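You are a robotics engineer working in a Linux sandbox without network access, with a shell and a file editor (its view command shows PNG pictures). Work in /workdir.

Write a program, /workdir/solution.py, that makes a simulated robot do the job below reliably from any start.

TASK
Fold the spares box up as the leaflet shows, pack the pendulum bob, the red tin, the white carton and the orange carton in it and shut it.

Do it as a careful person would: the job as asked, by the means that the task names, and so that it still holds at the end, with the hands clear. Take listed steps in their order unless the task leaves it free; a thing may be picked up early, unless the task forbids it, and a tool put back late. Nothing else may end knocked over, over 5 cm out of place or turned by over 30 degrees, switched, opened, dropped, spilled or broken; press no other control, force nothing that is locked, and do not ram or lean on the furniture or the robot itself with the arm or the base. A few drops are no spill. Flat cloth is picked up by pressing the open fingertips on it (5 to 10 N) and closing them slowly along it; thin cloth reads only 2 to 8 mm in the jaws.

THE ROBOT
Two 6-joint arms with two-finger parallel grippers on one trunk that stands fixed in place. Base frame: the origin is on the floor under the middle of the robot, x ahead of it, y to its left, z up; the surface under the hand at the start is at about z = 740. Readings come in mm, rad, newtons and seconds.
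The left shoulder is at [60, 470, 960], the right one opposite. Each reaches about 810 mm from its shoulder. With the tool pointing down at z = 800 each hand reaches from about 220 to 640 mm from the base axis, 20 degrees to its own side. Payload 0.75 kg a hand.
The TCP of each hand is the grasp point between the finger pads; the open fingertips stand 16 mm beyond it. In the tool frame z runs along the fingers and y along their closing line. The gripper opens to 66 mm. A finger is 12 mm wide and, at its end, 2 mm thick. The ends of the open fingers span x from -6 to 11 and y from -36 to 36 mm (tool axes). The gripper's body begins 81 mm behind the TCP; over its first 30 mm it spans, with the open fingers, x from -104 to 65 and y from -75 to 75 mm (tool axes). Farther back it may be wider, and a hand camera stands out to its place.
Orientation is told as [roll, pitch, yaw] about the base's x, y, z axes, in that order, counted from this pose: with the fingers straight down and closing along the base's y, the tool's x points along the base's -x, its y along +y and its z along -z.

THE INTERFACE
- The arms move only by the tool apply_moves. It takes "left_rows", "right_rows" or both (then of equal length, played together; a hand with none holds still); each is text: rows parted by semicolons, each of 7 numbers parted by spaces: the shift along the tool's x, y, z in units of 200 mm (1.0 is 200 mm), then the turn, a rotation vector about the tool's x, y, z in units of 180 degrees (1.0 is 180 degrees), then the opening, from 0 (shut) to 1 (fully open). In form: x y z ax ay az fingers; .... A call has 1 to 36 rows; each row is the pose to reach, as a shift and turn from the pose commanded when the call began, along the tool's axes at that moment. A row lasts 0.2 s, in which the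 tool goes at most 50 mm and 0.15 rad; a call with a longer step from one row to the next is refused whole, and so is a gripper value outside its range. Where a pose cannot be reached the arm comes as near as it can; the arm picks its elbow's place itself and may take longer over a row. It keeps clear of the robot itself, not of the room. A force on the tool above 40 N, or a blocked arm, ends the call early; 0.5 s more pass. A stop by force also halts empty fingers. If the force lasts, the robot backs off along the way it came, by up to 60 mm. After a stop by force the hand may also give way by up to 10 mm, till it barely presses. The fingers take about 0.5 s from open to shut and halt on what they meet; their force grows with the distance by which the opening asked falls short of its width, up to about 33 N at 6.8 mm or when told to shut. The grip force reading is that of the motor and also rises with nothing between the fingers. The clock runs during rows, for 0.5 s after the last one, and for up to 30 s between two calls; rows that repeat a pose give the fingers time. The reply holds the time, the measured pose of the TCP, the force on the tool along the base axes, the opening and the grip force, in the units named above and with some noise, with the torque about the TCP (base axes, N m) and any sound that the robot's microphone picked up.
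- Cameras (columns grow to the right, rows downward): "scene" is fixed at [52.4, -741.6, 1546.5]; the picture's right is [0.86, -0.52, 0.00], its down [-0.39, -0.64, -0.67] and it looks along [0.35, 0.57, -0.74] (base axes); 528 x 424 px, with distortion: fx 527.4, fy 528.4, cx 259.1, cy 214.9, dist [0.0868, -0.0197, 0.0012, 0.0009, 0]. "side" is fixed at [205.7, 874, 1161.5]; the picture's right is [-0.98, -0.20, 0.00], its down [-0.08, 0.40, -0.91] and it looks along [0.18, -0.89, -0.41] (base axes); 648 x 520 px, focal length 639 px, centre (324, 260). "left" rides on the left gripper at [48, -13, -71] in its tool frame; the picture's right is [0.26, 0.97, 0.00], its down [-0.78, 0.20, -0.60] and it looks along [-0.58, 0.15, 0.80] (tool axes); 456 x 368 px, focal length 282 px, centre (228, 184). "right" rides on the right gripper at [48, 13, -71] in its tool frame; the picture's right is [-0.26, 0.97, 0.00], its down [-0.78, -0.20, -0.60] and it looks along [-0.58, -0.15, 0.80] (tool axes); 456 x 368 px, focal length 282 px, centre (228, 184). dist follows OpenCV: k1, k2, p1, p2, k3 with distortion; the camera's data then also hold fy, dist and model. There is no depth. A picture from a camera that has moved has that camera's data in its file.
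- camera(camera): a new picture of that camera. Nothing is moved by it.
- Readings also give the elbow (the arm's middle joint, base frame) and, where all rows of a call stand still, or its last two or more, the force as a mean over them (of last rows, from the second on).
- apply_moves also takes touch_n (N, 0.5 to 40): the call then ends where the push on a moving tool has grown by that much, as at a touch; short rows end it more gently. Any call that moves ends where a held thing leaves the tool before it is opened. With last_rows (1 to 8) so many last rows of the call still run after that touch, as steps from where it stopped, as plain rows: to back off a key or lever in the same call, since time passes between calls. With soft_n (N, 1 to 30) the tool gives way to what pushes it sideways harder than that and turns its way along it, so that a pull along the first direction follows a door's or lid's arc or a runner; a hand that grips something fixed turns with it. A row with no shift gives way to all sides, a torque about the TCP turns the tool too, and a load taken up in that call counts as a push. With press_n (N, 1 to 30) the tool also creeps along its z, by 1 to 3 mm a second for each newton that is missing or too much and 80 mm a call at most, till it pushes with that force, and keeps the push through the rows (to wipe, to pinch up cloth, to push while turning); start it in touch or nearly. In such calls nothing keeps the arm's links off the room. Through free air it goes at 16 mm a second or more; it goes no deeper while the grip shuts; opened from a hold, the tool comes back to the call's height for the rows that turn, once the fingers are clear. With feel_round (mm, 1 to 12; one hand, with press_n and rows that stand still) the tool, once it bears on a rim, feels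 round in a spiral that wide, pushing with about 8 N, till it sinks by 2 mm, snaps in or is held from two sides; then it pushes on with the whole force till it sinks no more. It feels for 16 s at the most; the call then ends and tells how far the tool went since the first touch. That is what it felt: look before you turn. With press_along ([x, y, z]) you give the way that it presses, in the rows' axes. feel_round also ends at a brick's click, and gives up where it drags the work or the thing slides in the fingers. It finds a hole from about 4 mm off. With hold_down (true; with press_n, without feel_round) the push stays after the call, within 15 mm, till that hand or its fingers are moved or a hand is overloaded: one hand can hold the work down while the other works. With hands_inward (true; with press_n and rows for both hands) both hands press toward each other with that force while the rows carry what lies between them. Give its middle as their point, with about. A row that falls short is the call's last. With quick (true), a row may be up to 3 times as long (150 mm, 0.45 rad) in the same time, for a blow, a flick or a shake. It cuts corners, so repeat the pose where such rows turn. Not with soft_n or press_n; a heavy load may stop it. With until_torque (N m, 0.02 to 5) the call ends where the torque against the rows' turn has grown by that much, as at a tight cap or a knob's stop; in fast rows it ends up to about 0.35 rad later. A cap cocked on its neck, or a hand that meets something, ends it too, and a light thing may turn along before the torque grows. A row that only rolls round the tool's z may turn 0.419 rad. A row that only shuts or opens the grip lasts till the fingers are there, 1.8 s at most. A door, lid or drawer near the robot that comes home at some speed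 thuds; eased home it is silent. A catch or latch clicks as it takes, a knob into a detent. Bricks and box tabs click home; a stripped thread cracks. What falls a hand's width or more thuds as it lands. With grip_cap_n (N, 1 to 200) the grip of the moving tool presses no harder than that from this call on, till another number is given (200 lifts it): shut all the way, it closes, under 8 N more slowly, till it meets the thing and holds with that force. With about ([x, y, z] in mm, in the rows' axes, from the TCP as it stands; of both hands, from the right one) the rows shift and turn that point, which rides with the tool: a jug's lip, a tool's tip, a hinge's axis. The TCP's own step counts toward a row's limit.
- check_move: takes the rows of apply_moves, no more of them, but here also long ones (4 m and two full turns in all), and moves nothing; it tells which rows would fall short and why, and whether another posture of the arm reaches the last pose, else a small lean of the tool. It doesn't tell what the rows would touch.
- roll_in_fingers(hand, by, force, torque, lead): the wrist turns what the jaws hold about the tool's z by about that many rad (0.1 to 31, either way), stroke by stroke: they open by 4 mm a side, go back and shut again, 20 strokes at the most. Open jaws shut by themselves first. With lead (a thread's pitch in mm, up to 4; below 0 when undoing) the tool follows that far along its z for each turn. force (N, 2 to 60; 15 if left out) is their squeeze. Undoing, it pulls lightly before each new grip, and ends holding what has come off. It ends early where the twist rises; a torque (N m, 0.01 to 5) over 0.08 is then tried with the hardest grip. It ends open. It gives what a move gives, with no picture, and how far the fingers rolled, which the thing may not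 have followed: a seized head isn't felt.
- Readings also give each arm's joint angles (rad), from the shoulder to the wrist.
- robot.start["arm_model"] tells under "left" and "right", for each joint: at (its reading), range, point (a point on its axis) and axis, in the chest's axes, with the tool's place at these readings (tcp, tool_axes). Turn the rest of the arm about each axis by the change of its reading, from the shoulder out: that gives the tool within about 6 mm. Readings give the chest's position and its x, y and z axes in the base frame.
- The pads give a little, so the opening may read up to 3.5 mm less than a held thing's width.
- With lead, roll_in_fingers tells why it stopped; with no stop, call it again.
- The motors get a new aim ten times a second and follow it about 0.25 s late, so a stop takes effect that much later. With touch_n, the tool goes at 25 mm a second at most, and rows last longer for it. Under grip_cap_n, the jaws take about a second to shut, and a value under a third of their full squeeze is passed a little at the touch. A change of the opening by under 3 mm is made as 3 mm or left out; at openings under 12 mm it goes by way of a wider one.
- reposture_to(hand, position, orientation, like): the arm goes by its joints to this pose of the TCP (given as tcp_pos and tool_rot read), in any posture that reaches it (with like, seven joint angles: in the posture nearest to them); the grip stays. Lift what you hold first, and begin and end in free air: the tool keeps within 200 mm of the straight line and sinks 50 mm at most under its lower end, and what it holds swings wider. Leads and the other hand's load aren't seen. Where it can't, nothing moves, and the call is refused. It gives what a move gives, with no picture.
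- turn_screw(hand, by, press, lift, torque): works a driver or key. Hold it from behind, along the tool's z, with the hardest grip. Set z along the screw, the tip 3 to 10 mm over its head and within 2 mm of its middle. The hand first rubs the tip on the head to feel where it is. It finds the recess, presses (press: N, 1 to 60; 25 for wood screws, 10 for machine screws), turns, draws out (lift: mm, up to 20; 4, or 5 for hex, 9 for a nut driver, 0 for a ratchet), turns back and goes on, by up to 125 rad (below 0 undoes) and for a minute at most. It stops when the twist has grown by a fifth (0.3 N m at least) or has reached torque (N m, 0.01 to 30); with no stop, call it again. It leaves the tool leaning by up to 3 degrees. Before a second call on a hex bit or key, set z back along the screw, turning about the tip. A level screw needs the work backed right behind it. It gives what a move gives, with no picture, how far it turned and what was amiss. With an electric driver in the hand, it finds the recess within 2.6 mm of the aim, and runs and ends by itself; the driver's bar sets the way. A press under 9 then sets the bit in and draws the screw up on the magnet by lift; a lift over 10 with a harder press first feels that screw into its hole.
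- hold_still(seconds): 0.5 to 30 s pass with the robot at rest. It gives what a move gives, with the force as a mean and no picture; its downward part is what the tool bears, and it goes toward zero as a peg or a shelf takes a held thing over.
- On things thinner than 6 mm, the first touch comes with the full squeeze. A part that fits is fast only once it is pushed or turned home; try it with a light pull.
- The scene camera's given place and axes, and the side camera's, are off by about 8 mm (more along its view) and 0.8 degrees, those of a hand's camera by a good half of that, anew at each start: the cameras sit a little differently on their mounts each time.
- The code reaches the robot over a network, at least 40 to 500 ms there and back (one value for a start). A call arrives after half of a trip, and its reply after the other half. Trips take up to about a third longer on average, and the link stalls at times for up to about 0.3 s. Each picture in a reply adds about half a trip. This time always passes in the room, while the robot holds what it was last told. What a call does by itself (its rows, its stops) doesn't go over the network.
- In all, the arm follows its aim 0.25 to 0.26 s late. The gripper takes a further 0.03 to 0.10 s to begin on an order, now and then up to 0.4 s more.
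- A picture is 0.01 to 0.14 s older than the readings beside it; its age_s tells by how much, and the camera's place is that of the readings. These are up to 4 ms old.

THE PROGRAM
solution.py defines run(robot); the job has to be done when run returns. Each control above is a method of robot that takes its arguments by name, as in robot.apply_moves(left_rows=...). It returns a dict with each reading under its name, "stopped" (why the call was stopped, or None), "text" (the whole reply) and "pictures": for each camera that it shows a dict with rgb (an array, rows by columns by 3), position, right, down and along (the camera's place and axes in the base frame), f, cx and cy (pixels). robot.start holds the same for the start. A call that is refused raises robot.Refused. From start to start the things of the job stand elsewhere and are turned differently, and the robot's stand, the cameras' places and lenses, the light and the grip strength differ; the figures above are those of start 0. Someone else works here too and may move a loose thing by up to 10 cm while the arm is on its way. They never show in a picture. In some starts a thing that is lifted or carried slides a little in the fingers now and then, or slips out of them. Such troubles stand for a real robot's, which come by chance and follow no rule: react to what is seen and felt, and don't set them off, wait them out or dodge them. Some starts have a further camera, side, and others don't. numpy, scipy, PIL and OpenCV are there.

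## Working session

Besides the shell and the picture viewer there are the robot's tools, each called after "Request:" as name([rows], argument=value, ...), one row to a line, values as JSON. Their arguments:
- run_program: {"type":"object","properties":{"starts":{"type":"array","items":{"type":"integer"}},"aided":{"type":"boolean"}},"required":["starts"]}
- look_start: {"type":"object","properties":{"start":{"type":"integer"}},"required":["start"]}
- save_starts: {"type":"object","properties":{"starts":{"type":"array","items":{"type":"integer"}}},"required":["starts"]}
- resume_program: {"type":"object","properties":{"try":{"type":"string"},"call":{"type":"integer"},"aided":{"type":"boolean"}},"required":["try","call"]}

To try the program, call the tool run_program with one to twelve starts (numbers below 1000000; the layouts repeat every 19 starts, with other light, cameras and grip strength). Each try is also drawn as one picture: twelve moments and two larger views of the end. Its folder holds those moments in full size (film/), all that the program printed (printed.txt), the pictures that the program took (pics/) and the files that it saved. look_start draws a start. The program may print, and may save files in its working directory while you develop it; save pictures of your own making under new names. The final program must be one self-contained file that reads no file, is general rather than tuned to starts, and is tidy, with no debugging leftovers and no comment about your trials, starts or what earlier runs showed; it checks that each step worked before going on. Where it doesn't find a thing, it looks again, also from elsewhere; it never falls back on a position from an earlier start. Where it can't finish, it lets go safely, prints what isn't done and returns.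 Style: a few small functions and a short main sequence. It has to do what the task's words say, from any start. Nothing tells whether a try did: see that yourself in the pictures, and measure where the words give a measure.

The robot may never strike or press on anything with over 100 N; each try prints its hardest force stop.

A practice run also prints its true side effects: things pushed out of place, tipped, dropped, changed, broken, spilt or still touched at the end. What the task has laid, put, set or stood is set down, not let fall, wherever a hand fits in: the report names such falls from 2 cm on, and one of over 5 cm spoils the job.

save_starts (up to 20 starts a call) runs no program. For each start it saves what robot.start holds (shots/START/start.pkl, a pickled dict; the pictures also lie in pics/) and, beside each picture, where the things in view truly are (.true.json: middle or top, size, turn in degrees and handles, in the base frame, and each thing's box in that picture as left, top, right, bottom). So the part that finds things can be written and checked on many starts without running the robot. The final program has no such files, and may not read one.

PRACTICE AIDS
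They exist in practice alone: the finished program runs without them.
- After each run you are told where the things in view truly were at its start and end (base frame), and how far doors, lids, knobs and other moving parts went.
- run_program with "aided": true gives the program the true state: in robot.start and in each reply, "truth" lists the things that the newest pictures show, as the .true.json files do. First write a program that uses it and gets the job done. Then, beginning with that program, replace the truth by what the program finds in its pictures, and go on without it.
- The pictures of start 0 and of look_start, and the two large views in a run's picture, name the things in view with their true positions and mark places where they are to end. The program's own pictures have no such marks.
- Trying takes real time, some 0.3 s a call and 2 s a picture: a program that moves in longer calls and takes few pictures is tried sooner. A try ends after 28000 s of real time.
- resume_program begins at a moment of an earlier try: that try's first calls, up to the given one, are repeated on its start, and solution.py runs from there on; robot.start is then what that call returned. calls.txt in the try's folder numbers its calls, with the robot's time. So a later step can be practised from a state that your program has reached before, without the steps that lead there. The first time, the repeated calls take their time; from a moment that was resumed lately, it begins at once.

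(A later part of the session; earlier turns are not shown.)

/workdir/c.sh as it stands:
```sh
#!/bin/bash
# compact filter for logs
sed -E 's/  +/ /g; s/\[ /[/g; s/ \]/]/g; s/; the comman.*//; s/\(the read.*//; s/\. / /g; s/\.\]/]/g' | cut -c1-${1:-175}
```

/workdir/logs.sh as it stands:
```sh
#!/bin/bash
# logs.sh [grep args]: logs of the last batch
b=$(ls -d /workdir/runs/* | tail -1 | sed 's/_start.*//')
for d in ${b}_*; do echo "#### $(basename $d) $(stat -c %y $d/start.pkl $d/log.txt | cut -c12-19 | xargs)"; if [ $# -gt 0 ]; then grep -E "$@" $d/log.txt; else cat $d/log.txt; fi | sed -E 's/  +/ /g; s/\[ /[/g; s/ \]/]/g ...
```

Request:
run_program(starts=[20,21,22,29,30,31,33,35,37], aided=true)

```text
start 20: the program ran to its end; ended at 1914 s after 810 calls; force stops 0; side effects: none; picture: runs/097_start20/film.png
truly, at the start (base frame, mm): spares box middle [284.0, -177.0, 741.0], turned 170.0 degrees; pendulum bob middle [260.0, 118.0, 749.0], turned 139.0 degrees; spares box inside top [284.0, -179.0, 743.0], turned 170.0 degrees; red tin middle [515.0, 25.0, 749.0], turned 68.0 degrees; white carton middle [407.0, 439.0, 749.0], turned -94.0 degrees; orange carton middle [442.0, 173.0, 750.0], turned 11.0 degrees; pendulum spider middle [402.0, 330.0, 765.0], turned -92.0 degrees; spares box front wall middle [303.0, -68.0, 741.0], turned to -0.0 degrees (shut 90.0, open 0.0); spares box wall top middle [308.0, -40.0, 741.0], turned to -0.0 degrees (shut 90.0, open 0.0); spares box inner wall middle [313.0, -13.0, 741.0], turned to -0.0 degrees (shut 90.0, open 0.0); spares box right front ear middle [194.0, -47.0, 741.0], turned to -0.0 degrees (shut 90.0, open 0.0); gilt bezel ring middle [570.0, 395.0, 748.0], turned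 -90.0 degrees; spares box left front ear middle [413.0, -86.0, 741.0], turned to -0.0 degrees (shut 90.0, open 0.0); spares box right side middle [174.0, -158.0, 741.0], turned to 0.0 degrees (shut 90.0, open 0.0); spares box left side middle [393.0, -197.0, 741.0], turned to 0.0 degrees (shut 90.0, open 0.0); spares box back wall middle [264.0, -287.0, 741.0], turned to -0.0 degrees (shut 90.0, open 0.0)
truly, at the end (base frame, mm): spares box middle [368.0, 42.0, 741.0], turned 180.0 degrees; pendulum bob middle [330.0, 73.0, 752.0], turned 49.0 degrees; spares box inside top [368.0, 40.0, 743.0], turned 180.0 degrees; red tin middle [405.0, 78.0, 752.0], turned 78.0 degrees; white carton middle [410.0, 6.0, 752.0], turned -90.0 degrees; orange carton middle [335.0, 0.0, 753.0], turned -90.0 degrees; pendulum spider middle [402.0, 330.0, 765.0], turned -92.0 degrees; yellow carton middle [260.0, -635.0, 750.0], turned -10.0 degrees; green carton middle [400.0, -640.0, 749.0], turned 7.0 degrees; hour two tile middle [460.0, 570.0, 745.0], turned -95.0 degrees; gilt bezel ring middle [570.0, 395.0, 748.0], turned -90.0 degrees; spares box wall top middle [368.0, 125.0, 791.0], turned to 83.1 degrees (shut 90.0, open 0.0); spares box right front ear middle [310.0, 125.0, 766.0], turned to 89.6 degrees (shut 90.0, open 0.0); spares box front wall middle [368.0, 128.0, 766.0], turned to 89.5 degrees (shut 90.0, open 0.0); spares box inner wall middle [368.0, 121.0, 767.0], turned to 96.0 degrees (shut 90.0, open 0.0); spares box lid flap middle [368.0, 117.0, 773.0], turned to 87.8 degrees (shut 90.0, open 0.0)
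truly, parts that move: spares box front wall turns from 90 (shut) to 0 (open) degrees: -0 at the start, -0.2 to 90.6 on the way, 89.5 at the end; spares box wall top turns from 90 (shut) to 0 (open) degrees: -0 at the start, -0 to 106.2 on the way, 83.1 at the end; spares box inner wall turns from 90 (shut) to 0 (open) degrees: -0 at the start, -0 to 109.3 on the way, 96 at the end; spares box right front ear turns from 90 (shut) to 0 (open) degrees: -0 at the start, -9.2 to 150.9 on the way, 89.6 at the end; spares box left front ear turns from 90 (shut) to 0 (open) degrees: -0 at the start, -9.2 to 156.2 on the way, 89.6 at the end; spares box right side turns from 90 (shut) to 0 (open) degrees: 0 at the start, 0 to 139 on the way, 89.6 at the end; spares box left side turns from 90 (shut) to 0 (open) degrees: 0 at the start, 0 to 139 on the way, 89.6 at the end; spares box back wall turns from 90 (shut) to 0 (open) degrees: -0 at the start, -0.5 to 90.5 on the way, 87.3 at the end

start 21: the program ran to its end; ended at 2097 s after 926 calls; force stops 0; side effects: none; picture: runs/097_start21/film.png
truly, at the start (base frame, mm): spares box middle [366.0, -196.0, 741.0], turned 145.0 degrees; pendulum bob middle [309.0, 168.0, 749.0], turned -81.0 degrees; spares box inside top [365.0, -198.0, 743.0], turned 145.0 degrees; red tin middle [414.0, 107.0, 749.0], turned -20.0 degrees; white carton middle [368.0, 372.0, 749.0], turned 79.0 degrees; orange carton middle [664.0, 173.0, 750.0], turned -105.0 degrees; spares box right front ear middle [339.0, -41.0, 741.0], turned to -0.0 degrees (shut 90.0, open 0.0); pendulum spider middle [452.0, 380.0, 765.0], turned -92.0 degrees; spares box right side middle [275.0, -133.0, 741.0], turned to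 0.0 degrees (shut 90.0, open 0.0); spares box front wall middle [429.0, -105.0, 741.0], turned to -0.0 degrees (shut 90.0, open 0.0); spares box wall top middle [445.0, -82.0, 741.0], turned to -0.0 degrees (shut 90.0, open 0.0); spares box inner wall middle [461.0, -59.0, 741.0], turned to -0.0 degrees (shut 90.0, open 0.0); spares box right back ear middle [212.0, -224.0, 741.0], turned to 0.0 degrees (shut 90.0, open 0.0); spares box left front ear middle [521.0, -167.0, 741.0], turned to -0.0 degrees (shut 90.0, open 0.0); spares box back wall middle [303.0, -288.0, 741.0], turned to -0.0 degrees (shut 90.0, open 0.0); spares box left side middle [457.0, -260.0, 741.0], turned to 0.0 degrees (shut 90.0, open 0.0)
truly, at the end (base frame, mm): spares box middle [379.0, 43.0, 741.0], turned 180.0 degrees; pendulum bob middle [345.0, 63.0, 758.0], turned -175.0 degrees; spares box inside top [379.0, 42.0, 743.0], turned 180.0 degrees; red tin middle [414.0, 82.0, 752.0], turned -19.0 degrees; white carton middle [423.0, 10.0, 752.0], turned 90.0 degrees; orange carton middle [346.0, 1.0, 753.0], turned -90.0 degrees; yellow carton middle [310.0, -585.0, 750.0], turned -10.0 degrees; pendulum spider middle [452.0, 380.0, 765.0], turned -92.0 degrees; green carton middle [450.0, -590.0, 749.0], turned 7.0 degrees; spares box wall top middle [379.0, 127.0, 791.0], turned to 84.9 degrees (shut 90.0, open 0.0); spares box right front ear middle [322.0, 127.0, 766.0], turned to 89.6 degrees (shut 90.0, open 0.0); spares box front wall middle [379.0, 130.0, 766.0], turned to 89.4 degrees (shut 90.0, open 0.0); spares box lid flap middle [379.0, 119.0, 774.0], turned to 88.1 degrees (shut 90.0, open 0.0); spares box inner wall middle [379.0, 123.0, 767.0], turned to 94.2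 degrees (shut 90.0, open 0.0); spares box left front ear middle [437.0, 126.0, 766.0], turned to 89.6 degrees (shut 90.0, open 0.0); hour two tile middle [510.0, 620.0, 745.0], turned -95.0 degrees
truly, parts that move: spares box right front ear turns from 90 (shut) to 0 (open) degrees: -0 at the start, -3.7 to 150.7 on the way, 89.6 at the end; spares box right side turns from 90 (shut) to 0 (open) degrees: 0 at the start, 0 to 136.3 on the way, 89.5 at the end; spares box front wall turns from 90 (shut) to 0 (open) degrees: -0 at the start, -0.5 to 90.6 on the way, 89.4 at the end; spares box wall top turns from 90 (shut) to 0 (open) degrees: -0 at the start, -0.4 to 107.2 on the way, 84.9 at the end; spares box inner wall turns from 90 (shut) to 0 (open) degrees: -0 at the start, -0 to 109 on the way, 94.2 at the end; spares box right back ear turns from 90 (shut) to 0 (open) degrees: 0 at the start, -3.7 to 151.3 on the way, 89.4 at the end; spares box left front ear turns from 90 (shut) to 0 (open) degrees: -0 at the start, -10.9 to 156.8 on the way, 89.6 at the end; spares box back wall turns from 90 (shut) to 0 (open) degrees: -0 at the start, -0.4 to 90.6 on the way, 87.3 at the end

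start 22: the program ran to its end; ended at 1791 s after 793 calls; force stops 0; side effects: none; picture: runs/097_start22/film.png
truly, at the start (base frame, mm): spares box middle [390.0, -164.0, 741.0], turned 164.0 degrees; pendulum bob middle [472.0, 149.0, 749.0], turned -8.0 degrees; spares box inside top [390.0, -165.0, 743.0], turned 164.0 degrees; red tin middle [422.0, 54.0, 749.0], turned -123.0 degrees; white carton middle [388.0, 319.0, 749.0], turned -88.0 degrees; orange carton middle [637.0, 106.0, 750.0], turned -164.0 degrees; spares box right side middle [283.0, -133.0, 741.0], turned to 0.0 degrees (shut 90.0, open 0.0); spares box front wall middle [421.0, -57.0, 741.0], turned to -0.0 degrees (shut 90.0, open 0.0); spares box back wall middle [360.0, -271.0, 741.0], turned to -0.0 degrees (shut 90.0, open 0.0); spares box left side middle [497.0, -194.0, 741.0], turned to 0.0 degrees (shut 90.0, open 0.0); spares box wall top middle [428.0, -30.0, 741.0], turned to -0.0 degrees (shut 90.0, open 0.0); spares box right front ear middle [314.0, -25.0, 741.0], turned to -0.0 degrees (shut 90.0, open 0.0); spares box right back ear middle [253.0, -240.0, 741.0], turned to 0.0 degrees (shut 90.0, open 0.0); spares box left front ear middle [528.0, -86.0, 741.0], turned to -0.0 degrees (shut 90.0, open 0.0); spares box inner wall middle [436.0, -3.0, 741.0], turned to 0.0 degrees (shut 90.0, open 0.0); spares box left back ear middle [467.0, -300.0, 741.0], turned to 0.0 degrees (shut 90.0, open 0.0)
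truly, at the end (base frame, mm): spares box middle [390.0, 56.0, 741.0], turned -175.0 degrees; pendulum bob middle [355.0, 89.0, 752.0], turned 3.0 degrees; spares box inside top [390.0, 55.0, 743.0], turned -175.0 degrees; red tin middle [419.0, 96.0, 752.0], turned -106.0 degrees; white carton middle [434.0, 30.0, 752.0], turned -86.0 degrees; orange carton middle [356.0, 20.0, 753.0], turned 91.0 degrees; yellow carton middle [310.0, -635.0, 750.0], turned -10.0 degrees; pendulum spider middle [452.0, 330.0, 765.0], turned -92.0 degrees; green carton middle [450.0, -640.0, 749.0], turned 7.0 degrees; spares box wall top middle [383.0, 140.0, 791.0], turned to 89.6 degrees (shut 90.0, open 0.0); spares box right front ear middle [326.0, 135.0, 766.0], turned to 89.6 degrees (shut 90.0, open 0.0); spares box front wall middle [383.0, 143.0, 766.0], turned to 89.4 degrees (shut 90.0, open 0.0); spares box lid flap middle [384.0, 131.0, 776.0], turned to 88.5 degrees (shut 90.0, open 0.0); hour two tile middle [510.0, 570.0, 745.0], turned -95.0 degrees; spares box inner wall middle [384.0, 136.0, 766.0], turned to 89.6 degrees (shut 90.0, open 0.0); spares box left front ear middle [441.0, 144.0, 766.0], turned to 89.6 degrees (shut 90.0, open 0.0)
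truly, parts that move: spares box right side turns from 90 (shut) to 0 (open) degrees: 0 at the start, 0 to 138.1 on the way, 89.6 at the end; spares box front wall turns from 90 (shut) to 0 (open) degrees: -0 at the start, -0.3 to 90.7 on the way, 89.4 at the end; spares box back wall turns from 90 (shut) to 0 (open) degrees: -0 at the start, -0.3 to 91.3 on the way, 87.2 at the end; spares box left side turns from 90 (shut) to 0 (open) degrees: 0 at the start, 0 to 141.4 on the way, 88.8 at the end; spares box wall top turns from 90 (shut) to 0 (open) degrees: -0 at the start, -0.1 to 107 on the way, 89.6 at the end; spares box right front ear turns from 90 (shut) to 0 (open) degrees: -0 at the start, -7.3 to 152 on the way, 89.6 at the end; spares box right back ear turns from 90 (shut) to 0 (open) degrees: 0 at the start, -7.2 to 152.9 on the way, 89.4 at the end; spares box left front ear turns from 90 (shut) to 0 (open) degrees: -0 at the start, -14.3 to 159 on the way, 89.6 at the end

start 29: the program ran to its end; ended at 1656 s after 677 calls; force stops 0; side effects: none; picture: runs/097_start29/film.png
truly, at the start (base frame, mm): spares box middle [401.0, -394.0, 741.0], turned 145.0 degrees; pendulum bob middle [571.0, -166.0, 749.0], turned 122.0 degrees; spares box inside top [400.0, -395.0, 743.0], turned 145.0 degrees; red tin middle [492.0, -25.0, 749.0], turned 122.0 degrees; white carton middle [353.0, 233.0, 749.0], turned 93.0 degrees; orange carton middle [323.0, 72.0, 750.0], turned -86.0 degrees; pendulum spider middle [452.0, 180.0, 765.0], turned -92.0 degrees; spares box right front ear middle [376.0, -238.0, 741.0], turned to -0.0 degrees (shut 90.0, open 0.0); spares box right side middle [311.0, -330.0, 741.0], turned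 to 0.0 degrees (shut 90.0, open 0.0); spares box front wall middle [466.0, -303.0, 741.0], turned to -0.0 degrees (shut 90.0, open 0.0); spares box wall top middle [482.0, -280.0, 741.0], turned to -0.0 degrees (shut 90.0, open 0.0); spares box inner wall middle [498.0, -258.0, 741.0], turned to -0.0 degrees (shut 90.0, open 0.0); spares box right back ear middle [247.0, -420.0, 741.0], turned to 0.0 degrees (shut 90.0, open 0.0); spares box back wall middle [337.0, -485.0, 741.0], turned to -0.0 degrees (shut 90.0, open 0.0); spares box left front ear middle [557.0, -366.0, 741.0], turned to -0.0 degrees (shut 90.0, open 0.0); spares box left side middle [492.0, -458.0, 741.0], turned to 0.0 degrees (shut 90.0, open 0.0)
truly, at the end (base frame, mm): spares box middle [369.0, -36.0, 742.0], turned 178.0 degrees; pendulum bob middle [332.0, 493.0, 749.0], turned -144.0 degrees; spares box inside top [369.0, -38.0, 743.0], turned 178.0 degrees; red tin middle [408.0, 310.0, 749.0], turned 146.0 degrees; white carton middle [330.0, 274.0, 749.0], turned 96.0 degrees; orange carton middle [319.0, 385.0, 750.0], turned -29.0 degrees; spares box right front ear middle [307.0, 55.0, 772.0], turned to 77.1 degrees (shut 90.0, open 0.0); spares box inner wall middle [373.0, 101.0, 782.0], turned to 12.1 degrees (shut 90.0, open 0.0); spares box right side middle [277.0, -34.0, 766.0], turned to 76.6 degrees (shut 90.0, open 0.0); spares box wall top middle [373.0, 99.0, 755.0], turned to 64.0 degrees (shut 90.0, open 0.0); spares box front wall middle [372.0, 74.0, 747.0], turned to 12.0 degrees (shut 90.0, open 0.0); spares box left front ear middle [432.0, 49.0, 769.0], turned to 82.7 degrees (shut 90.0, open 0.0); spares box right back ear middle [300.0, -124.0, 772.0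], turned to 77.3 degrees (shut 90.0, open 0.0); spares box left side middle [458.0, -39.0, 766.0], turned to 83.1 degrees (shut 90.0, open 0.0); pendulum spider middle [452.0, 180.0, 765.0], turned -92.0 degrees; yellow carton middle [310.0, -785.0, 750.0], turned -10.0 degrees
truly, parts that move: spares box right front ear turns from 90 (shut) to 0 (open) degrees: -0 at the start, -4.1 to 154.5 on the way, 77.1 at the end; spares box right side turns from 90 (shut) to 0 (open) degrees: 0 at the start, 0 to 136.5 on the way, 76.6 at the end; spares box front wall turns from 90 (shut) to 0 (open) degrees: -0 at the start, -0.9 to 90.5 on the way, 12 at the end; spares box wall top turns from 90 (shut) to 0 (open) degrees: -0 at the start, -0.1 to 112.6 on the way, 64 at the end; spares box inner wall turns from 90 (shut) to 0 (open) degrees: -0 at the start, -0 to 34.2 on the way, 12.1 at the end; spares box right back ear turns from 90 (shut) to 0 (open) degrees: 0 at the start, -4 to 153.8 on the way, 77.3 at the end; spares box back wall turns from 90 (shut) to 0 (open) degrees: -0 at the start, -0.3 to 0.2 on the way, 0.1 at the end; spares box left front ear turns from 90 (shut) to 0 (open) degrees: -0 at the start, -12.4 to 160 on the way, 82.7 at the end

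start 30: the program ran to its end; ended at 2117 s after 938 calls; force stops 4, the hardest at 63 N; side effects: none; picture: runs/097_start30/film.png
truly, at the start (base frame, mm): spares box middle [325.0, -242.0, 741.0], turned -178.0 degrees; pendulum bob middle [333.0, 78.0, 749.0], turned 158.0 degrees; spares box inside top [325.0, -244.0, 743.0], turned -178.0 degrees; red tin middle [331.0, 164.0, 749.0], turned -80.0 degrees; white carton middle [322.0, 282.0, 749.0], turned 166.0 degrees; orange carton middle [532.0, -14.0, 750.0], turned 48.0 degrees; spares box front wall middle [322.0, -131.0, 741.0], turned to -0.0 degrees (shut 90.0, open 0.0); spares box wall top middle [321.0, -103.0, 741.0], turned to -0.0 degrees (shut 90.0, open 0.0); spares box inner wall middle [320.0, -76.0, 741.0], turned to 0.0 degrees (shut 90.0, open 0.0); spares box right front ear middle [211.0, -133.0, 741.0], turned to -0.0 degrees (shut 90.0, open 0.0); spares box left front ear middle [433.0, -126.0, 741.0], turned to -0.0 degrees (shut 90.0, open 0.0); spares box right side middle [214.0, -246.0, 741.0], turned to 0.0 degrees (shut 90.0, open 0.0); spares box left side middle [436.0, -239.0, 741.0], turned to 0.0 degrees (shut 90.0, open 0.0); spares box back wall middle [329.0, -354.0, 741.0], turned to -0.0 degrees (shut 90.0, open 0.0); spares box right back ear middle [218.0, -357.0, 741.0], turned to 0.0 degrees (shut 90.0, open 0.0); spares box left back ear middle [440.0, -350.0, 741.0], turned to 0.0 degrees (shut 90.0, open 0.0)
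truly, at the end (base frame, mm): spares box middle [369.0, 33.0, 741.0], turned -180.0 degrees; pendulum bob middle [338.0, 55.0, 752.0], turned -178.0 degrees; spares box inside top [369.0, 31.0, 743.0], turned -180.0 degrees; red tin middle [404.0, 70.0, 752.0], turned -66.0 degrees; white carton middle [411.0, 4.0, 752.0], turned 90.0 degrees; orange carton middle [334.0, -12.0, 753.0], turned 89.0 degrees; pendulum spider middle [402.0, 330.0, 765.0], turned -92.0 degrees; yellow carton middle [260.0, -635.0, 750.0], turned -10.0 degrees; green carton middle [400.0, -640.0, 749.0], turned 7.0 degrees; hour two tile middle [460.0, 570.0, 745.0], turned -95.0 degrees; gilt bezel ring middle [570.0, 395.0, 748.0], turned -90.0 degrees; spares box wall top middle [369.0, 117.0, 791.0], turned to 81.6 degrees (shut 90.0, open 0.0); spares box right front ear middle [311.0, 116.0, 766.0], turned to 89.6 degrees (shut 90.0, open 0.0); spares box front wall middle [369.0, 120.0, 766.0], turned to 89.5 degrees (shut 90.0, open 0.0); spares box inner wall middle [369.0, 113.0, 767.0], turned to 97.5 degrees (shut 90.0, open 0.0); spares box lid flap middle [369.0, 108.0, 773.0], turned to 87.9 degrees (shut 90.0, open 0.0)
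truly, parts that move: spares box front wall turns from 90 (shut) to 0 (open) degrees: -0 at the start, -0.2 to 90.6 on the way, 89.5 at the end; spares box wall top turns from 90 (shut) to 0 (open) degrees: -0 at the start, -0 to 109.7 on the way, 81.6 at the end; spares box inner wall turns from 90 (shut) to 0 (open) degrees: 0 at the start, 0 to 109.8 on the way, 97.5 at the end; spares box right front ear turns from 90 (shut) to 0 (open) degrees: -0 at the start, -7.9 to 150.9 on the way, 89.6 at the end; spares box left front ear turns from 90 (shut) to 0 (open) degrees: -0 at the start, -8 to 160.3 on the way, 89.6 at the end; spares box right side turns from 90 (shut) to 0 (open) degrees: 0 at the start, 0 to 138.4 on the way, 89.6 at the end; spares box left side turns from 90 (shut) to 0 (open) degrees: 0 at the start, 0 to 138.4 on the way, 89.6 at the end; spares box back wall turns from 90 (shut) to 0 (open) degrees: -0 at the start, -0.9 to 90.5 on the way, 87.3 at the end

start 31: the program ran to its end; ended at 275 s after 126 calls; force stops 0; side effects: none; picture: runs/097_start31/film.png
truly, at the start (base frame, mm): spares box middle [488.0, -257.0, 741.0], turned 170.0 degrees; pendulum bob middle [566.0, 94.0, 749.0], turned -121.0 degrees; spares box inside top [487.0, -259.0, 743.0], turned 170.0 degrees; red tin middle [328.0, 61.0, 749.0], turned 9.0 degrees; white carton middle [455.0, 196.0, 749.0], turned 66.0 degrees; orange carton middle [589.0, -19.0, 750.0], turned 165.0 degrees; pendulum spider middle [502.0, 280.0, 765.0], turned -92.0 degrees; spares box right side middle [378.0, -238.0, 741.0], turned to 0.0 degrees (shut 90.0, open 0.0); spares box right front ear middle [398.0, -127.0, 741.0], turned to -0.0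 degrees (shut 90.0, open 0.0); spares box right back ear middle [359.0, -347.0, 741.0], turned to 0.0 degrees (shut 90.0, open 0.0); spares box inner wall middle [516.0, -93.0, 741.0], turned to 0.0 degrees (shut 90.0, open 0.0); spares box front wall middle [507.0, -148.0, 741.0], turned to -0.0 degrees (shut 90.0, open 0.0); spares box back wall middle [469.0, -367.0, 741.0], turned to -0.0 degrees (shut 90.0, open 0.0); spares box wall top middle [512.0, -120.0, 741.0], turned to -0.0 degrees (shut 90.0, open 0.0); spares box right lid wing middle [350.0, -457.0, 741.0], turned to 0.0 degrees (shut 90.0, open 0.0); spares box left side middle [597.0, -276.0, 741.0], turned to 0.0 degrees (shut 90.0, open 0.0)
truly, at the end (base frame, mm): spares box middle [488.0, -257.0, 741.0], turned 170.0 degrees; pendulum bob middle [523.0, 421.0, 749.0], turned -89.0 degrees; spares box inside top [487.0, -259.0, 743.0], turned 170.0 degrees; red tin middle [329.0, 388.0, 749.0], turned 49.0 degrees; white carton middle [337.0, 269.0, 749.0], turned 68.0 degrees; orange carton middle [589.0, -19.0, 750.0], turned 165.0 degrees; spares box right side middle [378.0, -238.0, 741.0], turned to 0.0 degrees (shut 90.0, open 0.0); spares box front wall middle [507.0, -148.0, 741.0], turned to -0.0 degrees (shut 90.0, open 0.0); spares box wall top middle [512.0, -120.0, 741.0], turned to -0.0 degrees (shut 90.0, open 0.0); spares box back wall middle [469.0, -367.0, 741.0], turned to -0.0 degrees (shut 90.0, open 0.0); spares box right front ear middle [398.0, -127.0, 741.0], turned to -0.0 degrees (shut 90.0, open 0.0); spares box left side middle [597.0, -276.0, 741.0], turned to 0.0 degrees (shut 90.0, open 0.0); spares box inner wall middle [516.0, -93.0, 741.0], turned to 0.0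 degrees (shut 90.0, open 0.0); spares box right back ear middle [359.0, -347.0, 741.0], turned to 0.0 degrees (shut 90.0, open 0.0); spares box left front ear middle [616.0, -165.0, 741.0], turned to -0.0 degrees (shut 90.0, open 0.0); pendulum spider middle [502.0, 280.0, 765.0], turned -92.0 degrees
truly, parts that move: spares box right side turns from 90 (shut) to 0 (open) degrees: 0 at the start, 0 to 0 on the way, 0 at the end; spares box right front ear turns from 90 (shut) to 0 (open) degrees: -0 at the start, -0 to -0 on the way, -0 at the end; spares box right back ear turns from 90 (shut) to 0 (open) degrees: 0 at the start, 0 to 0 on the way, 0 at the end; spares box inner wall turns from 90 (shut) to 0 (open) degrees: 0 at the start, 0 to 0 on the way, 0 at the end; spares box front wall turns from 90 (shut) to 0 (open) degrees: -0 at the start, -0 to -0 on the way, -0 at the end; spares box back wall turns from 90 (shut) to 0 (open) degrees: -0 at the start, -0 to -0 on the way, -0 at the end; spares box wall top turns from 90 (shut) to 0 (open) degrees: -0 at the start, -0 to -0 on the way, -0 at the end; spares box right lid wing turns from 90 (shut) to 0 (open) degrees: 0 at the start, 0 to 0 on the way, 0 at the end

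start 33: the program ran to its end; ended at 791 s after 304 calls; force stops 0; side effects: none; picture: runs/097_start33/film.png
truly, at the start (base frame, mm): spares box middle [365.0, -130.0, 741.0], turned 171.0 degrees; pendulum bob middle [343.0, 99.0, 749.0], turned -134.0 degrees; spares box inside top [365.0, -131.0, 743.0], turned 171.0 degrees; red tin middle [439.0, 160.0, 749.0], turned 12.0 degrees; white carton middle [322.0, 244.0, 749.0], turned 73.0 degrees; orange carton middle [583.0, -30.0, 750.0], turned -1.0 degrees; spares box right side middle [255.0, -112.0, 741.0], turned to 0.0 degrees (shut 90.0, open 0.0); spares box right front ear middle [273.0, -1.0, 741.0], turned to -0.0 degrees (shut 90.0, open 0.0); spares box front wall middle [382.0, -20.0, 741.0], turned to -0.0 degrees (shut 90.0, open 0.0); spares box wall top middle [387.0, 8.0, 741.0], turned to -0.0 degrees (shut 90.0, open 0.0); spares box right back ear middle [238.0, -222.0, 741.0], turned to 0.0 degrees (shut 90.0, open 0.0); spares box inner wall middle [391.0, 35.0, 741.0], turned to 0.0 degrees (shut 90.0, open 0.0); spares box back wall middle [348.0, -240.0, 741.0], turned to -0.0 degrees (shut 90.0, open 0.0); spares box left side middle [475.0, -147.0, 741.0], turned to 0.0 degrees (shut 90.0, open 0.0); spares box left front ear middle [492.0, -36.0, 741.0], turned to -0.0 degrees (shut 90.0, open 0.0); spares box left back ear middle [458.0, -256.0, 741.0], turned to 0.0 degrees (shut 90.0, open 0.0)
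truly, at the end (base frame, mm): spares box middle [365.0, -130.0, 741.0], turned 171.0 degrees; pendulum bob middle [318.0, 348.0, 749.0], turned -105.0 degrees; spares box inside top [365.0, -131.0, 743.0], turned 171.0 degrees; red tin middle [313.0, 450.0, 749.0], turned 47.0 degrees; white carton middle [322.0, 244.0, 749.0], turned 73.0 degrees; orange carton middle [583.0, -30.0, 750.0], turned -1.0 degrees; spares box left side middle [475.0, -147.0, 741.0], turned to 0.0 degrees (shut 90.0, open 0.0); spares box left front ear middle [492.0, -36.0, 741.0], turned to -0.0 degrees (shut 90.0, open 0.0); spares box front wall middle [382.0, -20.0, 741.0], turned to -0.0 degrees (shut 90.0, open 0.0); spares box wall top middle [387.0, 8.0, 741.0], turned to -0.0 degrees (shut 90.0, open 0.0); spares box left back ear middle [458.0, -256.0, 741.0], turned to 0.0 degrees (shut 90.0, open 0.0); spares box inner wall middle [391.0, 35.0, 741.0], turned to 0.0 degrees (shut 90.0, open 0.0); spares box back wall middle [348.0, -240.0, 741.0], turned to -0.0 degrees (shut 90.0, open 0.0); pendulum spider middle [452.0, 330.0, 765.0], turned -92.0 degrees; spares box right side middle [255.0, -112.0, 741.0], turned to 0.0 degrees (shut 90.0, open 0.0); spares box right front ear middle [273.0, -1.0, 741.0], turned to -0.0 degrees (shut 90.0, open 0.0)
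truly, parts that move: spares box right side turns from 90 (shut) to 0 (open) degrees: 0 at the start, 0 to 0 on the way, 0 at the end; spares box right front ear turns from 90 (shut) to 0 (open) degrees: -0 at the start, -0 to -0 on the way, -0 at the end; spares box front wall turns from 90 (shut) to 0 (open) degrees: -0 at the start, -0 to -0 on the way, -0 at the end; spares box wall top turns from 90 (shut) to 0 (open) degrees: -0 at the start, -0 to -0 on the way, -0 at the end; spares box right back ear turns from 90 (shut) to 0 (open) degrees: 0 at the start, 0 to 0 on the way, 0 at the end; spares box inner wall turns from 90 (shut) to 0 (open) degrees: 0 at the start, 0 to 0 on the way, 0 at the end; spares box back wall turns from 90 (shut) to 0 (open) degrees: -0 at the start, -0 to -0 on the way, -0 at the end; spares box left side turns from 90 (shut) to 0 (open) degrees: 0 at the start, 0 to 0 on the way, 0 at the end

start 35: the program ran to its end; ended at 1849 s after 751 calls; force stops 2, the hardest at 40 N; side effects: none; picture: runs/097_start35/film.png
truly, at the start (base frame, mm): spares box middle [394.0, -163.0, 741.0], turned -168.0 degrees; pendulum bob middle [548.0, 117.0, 749.0], turned 132.0 degrees; spares box inside top [394.0, -164.0, 743.0], turned -168.0 degrees; red tin middle [449.0, 138.0, 749.0], turned -91.0 degrees; white carton middle [246.0, 304.0, 749.0], turned 67.0 degrees; orange carton middle [352.0, 101.0, 750.0], turned 75.0 degrees; spares box front wall middle [371.0, -54.0, 741.0], turned to -0.0 degrees (shut 90.0, open 0.0); spares box wall top middle [365.0, -26.0, 741.0], turned to -0.0 degrees (shut 90.0, open 0.0); spares box inner wall middle [360.0, 1.0, 741.0], turned to 0.0 degrees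 (shut 90.0, open 0.0); spares box right front ear middle [262.0, -75.0, 741.0], turned to -0.0 degrees (shut 90.0, open 0.0); spares box right side middle [285.0, -185.0, 741.0], turned to 0.0 degrees (shut 90.0, open 0.0); spares box left front ear middle [480.0, -30.0, 741.0], turned to -0.0 degrees (shut 90.0, open 0.0); pendulum spider middle [402.0, 330.0, 765.0], turned -92.0 degrees; spares box left side middle [503.0, -140.0, 741.0], turned to 0.0 degrees (shut 90.0, open 0.0); spares box back wall middle [417.0, -271.0, 741.0], turned to -0.0 degrees (shut 90.0, open 0.0); spares box right back ear middle [308.0, -294.0, 741.0], turned to 0.0 degrees (shut 90.0, open 0.0)
truly, at the end (base frame, mm): spares box middle [380.0, 58.0, 741.0], turned 180.0 degrees; pendulum bob middle [345.0, 91.0, 752.0], turned -1.0 degrees; spares box inside top [380.0, 56.0, 743.0], turned 180.0 degrees; red tin middle [416.0, 97.0, 752.0], turned -95.0 degrees; white carton middle [424.0, 33.0, 752.0], turned 91.0 degrees; orange carton middle [348.0, 25.0, 753.0], turned 89.0 degrees; pendulum spider middle [402.0, 330.0, 765.0], turned -92.0 degrees; yellow carton middle [260.0, -635.0, 750.0], turned -10.0 degrees; green carton middle [400.0, -640.0, 749.0], turned 7.0 degrees; hour two tile middle [460.0, 570.0, 745.0], turned -95.0 degrees; spares box wall top middle [380.0, 141.0, 791.0], turned to 88.0 degrees (shut 90.0, open 0.0); spares box right front ear middle [322.0, 141.0, 766.0], turned to 89.6 degrees (shut 90.0, open 0.0); spares box front wall middle [380.0, 144.0, 766.0], turned to 89.4 degrees (shut 90.0, open 0.0); gilt bezel ring middle [570.0, 395.0, 748.0], turned -90.0 degrees; spares box inner wall middle [380.0, 137.0, 767.0], turned to 91.2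 degrees (shut 90.0, open 0.0); spares box lid flap middle [380.0, 133.0, 764.0], turned to 85.0 degrees (shut 90.0, open 0.0)
truly, parts that move: spares box front wall turns from 90 (shut) to 0 (open) degrees: -0 at the start, -0.8 to 90.7 on the way, 89.4 at the end; spares box wall top turns from 90 (shut) to 0 (open) degrees: -0 at the start, -0 to 108.4 on the way, 88 at the end; spares box inner wall turns from 90 (shut) to 0 (open) degrees: 0 at the start, 0 to 108.7 on the way, 91.2 at the end; spares box right front ear turns from 90 (shut) to 0 (open) degrees: -0 at the start, -12.9 to 151.5 on the way, 89.6 at the end; spares box right side turns from 90 (shut) to 0 (open) degrees: 0 at the start, 0 to 140.7 on the way, 89.6 at the end; spares box left front ear turns from 90 (shut) to 0 (open) degrees: -0 at the start, -13.9 to 157.2 on the way, 89.6 at the end; spares box left side turns from 90 (shut) to 0 (open) degrees: 0 at the start, 0 to 141.2 on the way, 89.6 at the end; spares box back wall turns from 90 (shut) to 0 (open) degrees: -0 at the start, -0.9 to 91.3 on the way, 87.6 at the end

start 37: the program ran to its end; ended at 1883 s after 744 calls; force stops 0; side effects: none; picture: runs/097_start37/film.png
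truly, at the start (base frame, mm): spares box middle [360.0, -235.0, 741.0], turned 157.0 degrees; pendulum bob middle [233.0, 64.0, 749.0], turned 21.0 degrees; spares box inside top [359.0, -237.0, 743.0], turned 157.0 degrees; red tin middle [616.0, 44.0, 749.0], turned -175.0 degrees; white carton middle [247.0, 325.0, 749.0], turned 75.0 degrees; orange carton middle [515.0, 66.0, 750.0], turned -93.0 degrees; spares box right front ear middle [302.0, -88.0, 741.0], turned to -0.0 degrees (shut 90.0, open 0.0); spares box right side middle [258.0, -191.0, 741.0], turned to 0.0 degrees (shut 90.0, open 0.0); spares box front wall middle [404.0, -133.0, 741.0], turned to -0.0 degrees (shut 90.0, open 0.0); spares box wall top middle [415.0, -108.0, 741.0], turned to -0.0 degrees (shut 90.0, open 0.0); spares box inner wall middle [426.0, -82.0, 741.0], turned to 0.0 degrees (shut 90.0, open 0.0); spares box right back ear middle [214.0, -293.0, 741.0], turned to 0.0 degrees (shut 90.0, open 0.0); spares box left front ear middle [506.0, -176.0, 741.0], turned to -0.0 degrees (shut 90.0, open 0.0); spares box back wall middle [315.0, -338.0, 741.0], turned to -0.0 degrees (shut 90.0, open 0.0); spares box left side middle [462.0, -279.0, 741.0], turned to 0.0 degrees (shut 90.0, open 0.0); spares box leaflet middle [632.0, -272.0, 873.0], turned -93.0 degrees
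truly, at the end (base frame, mm): spares box middle [368.0, 48.0, 741.0], turned -179.0 degrees; pendulum bob middle [307.0, 296.0, 749.0], turned 52.0 degrees; spares box inside top [368.0, 47.0, 743.0], turned -179.0 degrees; red tin middle [308.0, 492.0, 749.0], turned -132.0 degrees; white carton middle [247.0, 325.0, 749.0], turned 75.0 degrees; orange carton middle [342.0, 5.0, 753.0], turned -89.0 degrees; pendulum spider middle [402.0, 330.0, 765.0], turned -92.0 degrees; yellow carton middle [260.0, -635.0, 750.0], turned -10.0 degrees; gilt bezel ring middle [570.0, 395.0, 748.0], turned -90.0 degrees; green carton middle [400.0, -640.0, 749.0], turned 7.0 degrees; spares box wall top middle [366.0, 132.0, 791.0], turned to 84.0 degrees (shut 90.0, open 0.0); spares box left front ear middle [424.0, 133.0, 767.0], turned to 89.6 degrees (shut 90.0, open 0.0); spares box front wall middle [366.0, 135.0, 766.0], turned to 89.4 degrees (shut 90.0, open 0.0); spares box inner wall middle [366.0, 128.0, 767.0], turned to 95.1 degrees (shut 90.0, open 0.0); spares box right front ear middle [309.0, 131.0, 767.0], turned to 89.6 degrees (shut 90.0, open 0.0); spares box left side middle [455.0, 50.0, 766.0], turned to 88.9 degrees (shut 90.0, open 0.0)
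truly, parts that move: spares box right front ear turns from 90 (shut) to 0 (open) degrees: -0 at the start, -3.5 to 155 on the way, 89.6 at the end; spares box right side turns from 90 (shut) to 0 (open) degrees: 0 at the start, 0 to 136.2 on the way, 88.9 at the end; spares box front wall turns from 90 (shut) to 0 (open) degrees: -0 at the start, -0.4 to 90.6 on the way, 89.4 at the end; spares box wall top turns from 90 (shut) to 0 (open) degrees: -0 at the start, -0.3 to 111.5 on the way, 84 at the end; spares box inner wall turns from 90 (shut) to 0 (open) degrees: 0 at the start, 0 to 108.1 on the way, 95.1 at the end; spares box right back ear turns from 90 (shut) to 0 (open) degrees: 0 at the start, -3.5 to 152.7 on the way, 78.9 at the end; spares box left front ear turns from 90 (shut) to 0 (open) degrees: -0 at the start, -10.9 to 153 on the way, 89.6 at the end; spares box back wall turns from 90 (shut) to 0 (open) degrees: -0 at the start, -0.3 to 24.6 on the way, 18 at the end
```

```bash
cd /workdir && ls && wc -l src/* && ./logs.sh 'STUCK|DONE|Error|!!|aside|cal ' | ./c.sh 150
```

```text
__pycache__
boxfit.py
build.py
c.sh
cal3.py
cal4.py
cal5.py
cal_fit.pkl
calan.py
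calan2.py
colstat.py
dev.py
dev2.py
e1.py
ed.py
errs.pkl
exp.py
fold.py
fran.py
go.sh
itemstat.py
kan.py
last.sh
layouts.py
logs.sh
mont.py
off.py
offv.py
old
pics
rect1.py
rectall.py
runs
shots
solution.py
src
start0
strip.py
t1.py
t10.py
t11.py
t12.py
t13.py
t2.py
t3.py
t4.py
t5.py
t6.py
t7.py
t8.py
t9.py
t_cal.py
t_search.py
t_things.py
tips.py
v
viz.py
      0 src/__pycache__
    181 src/carry.py
    338 src/core.py
    383 src/fold.py
      1 src/head.txt
    162 src/lid.py
     77 src/look.py
     37 src/main.py
    285 src/sight.py
     79 src/things.py
   1543 totalwc: src/__pycache__: Is a directory
```

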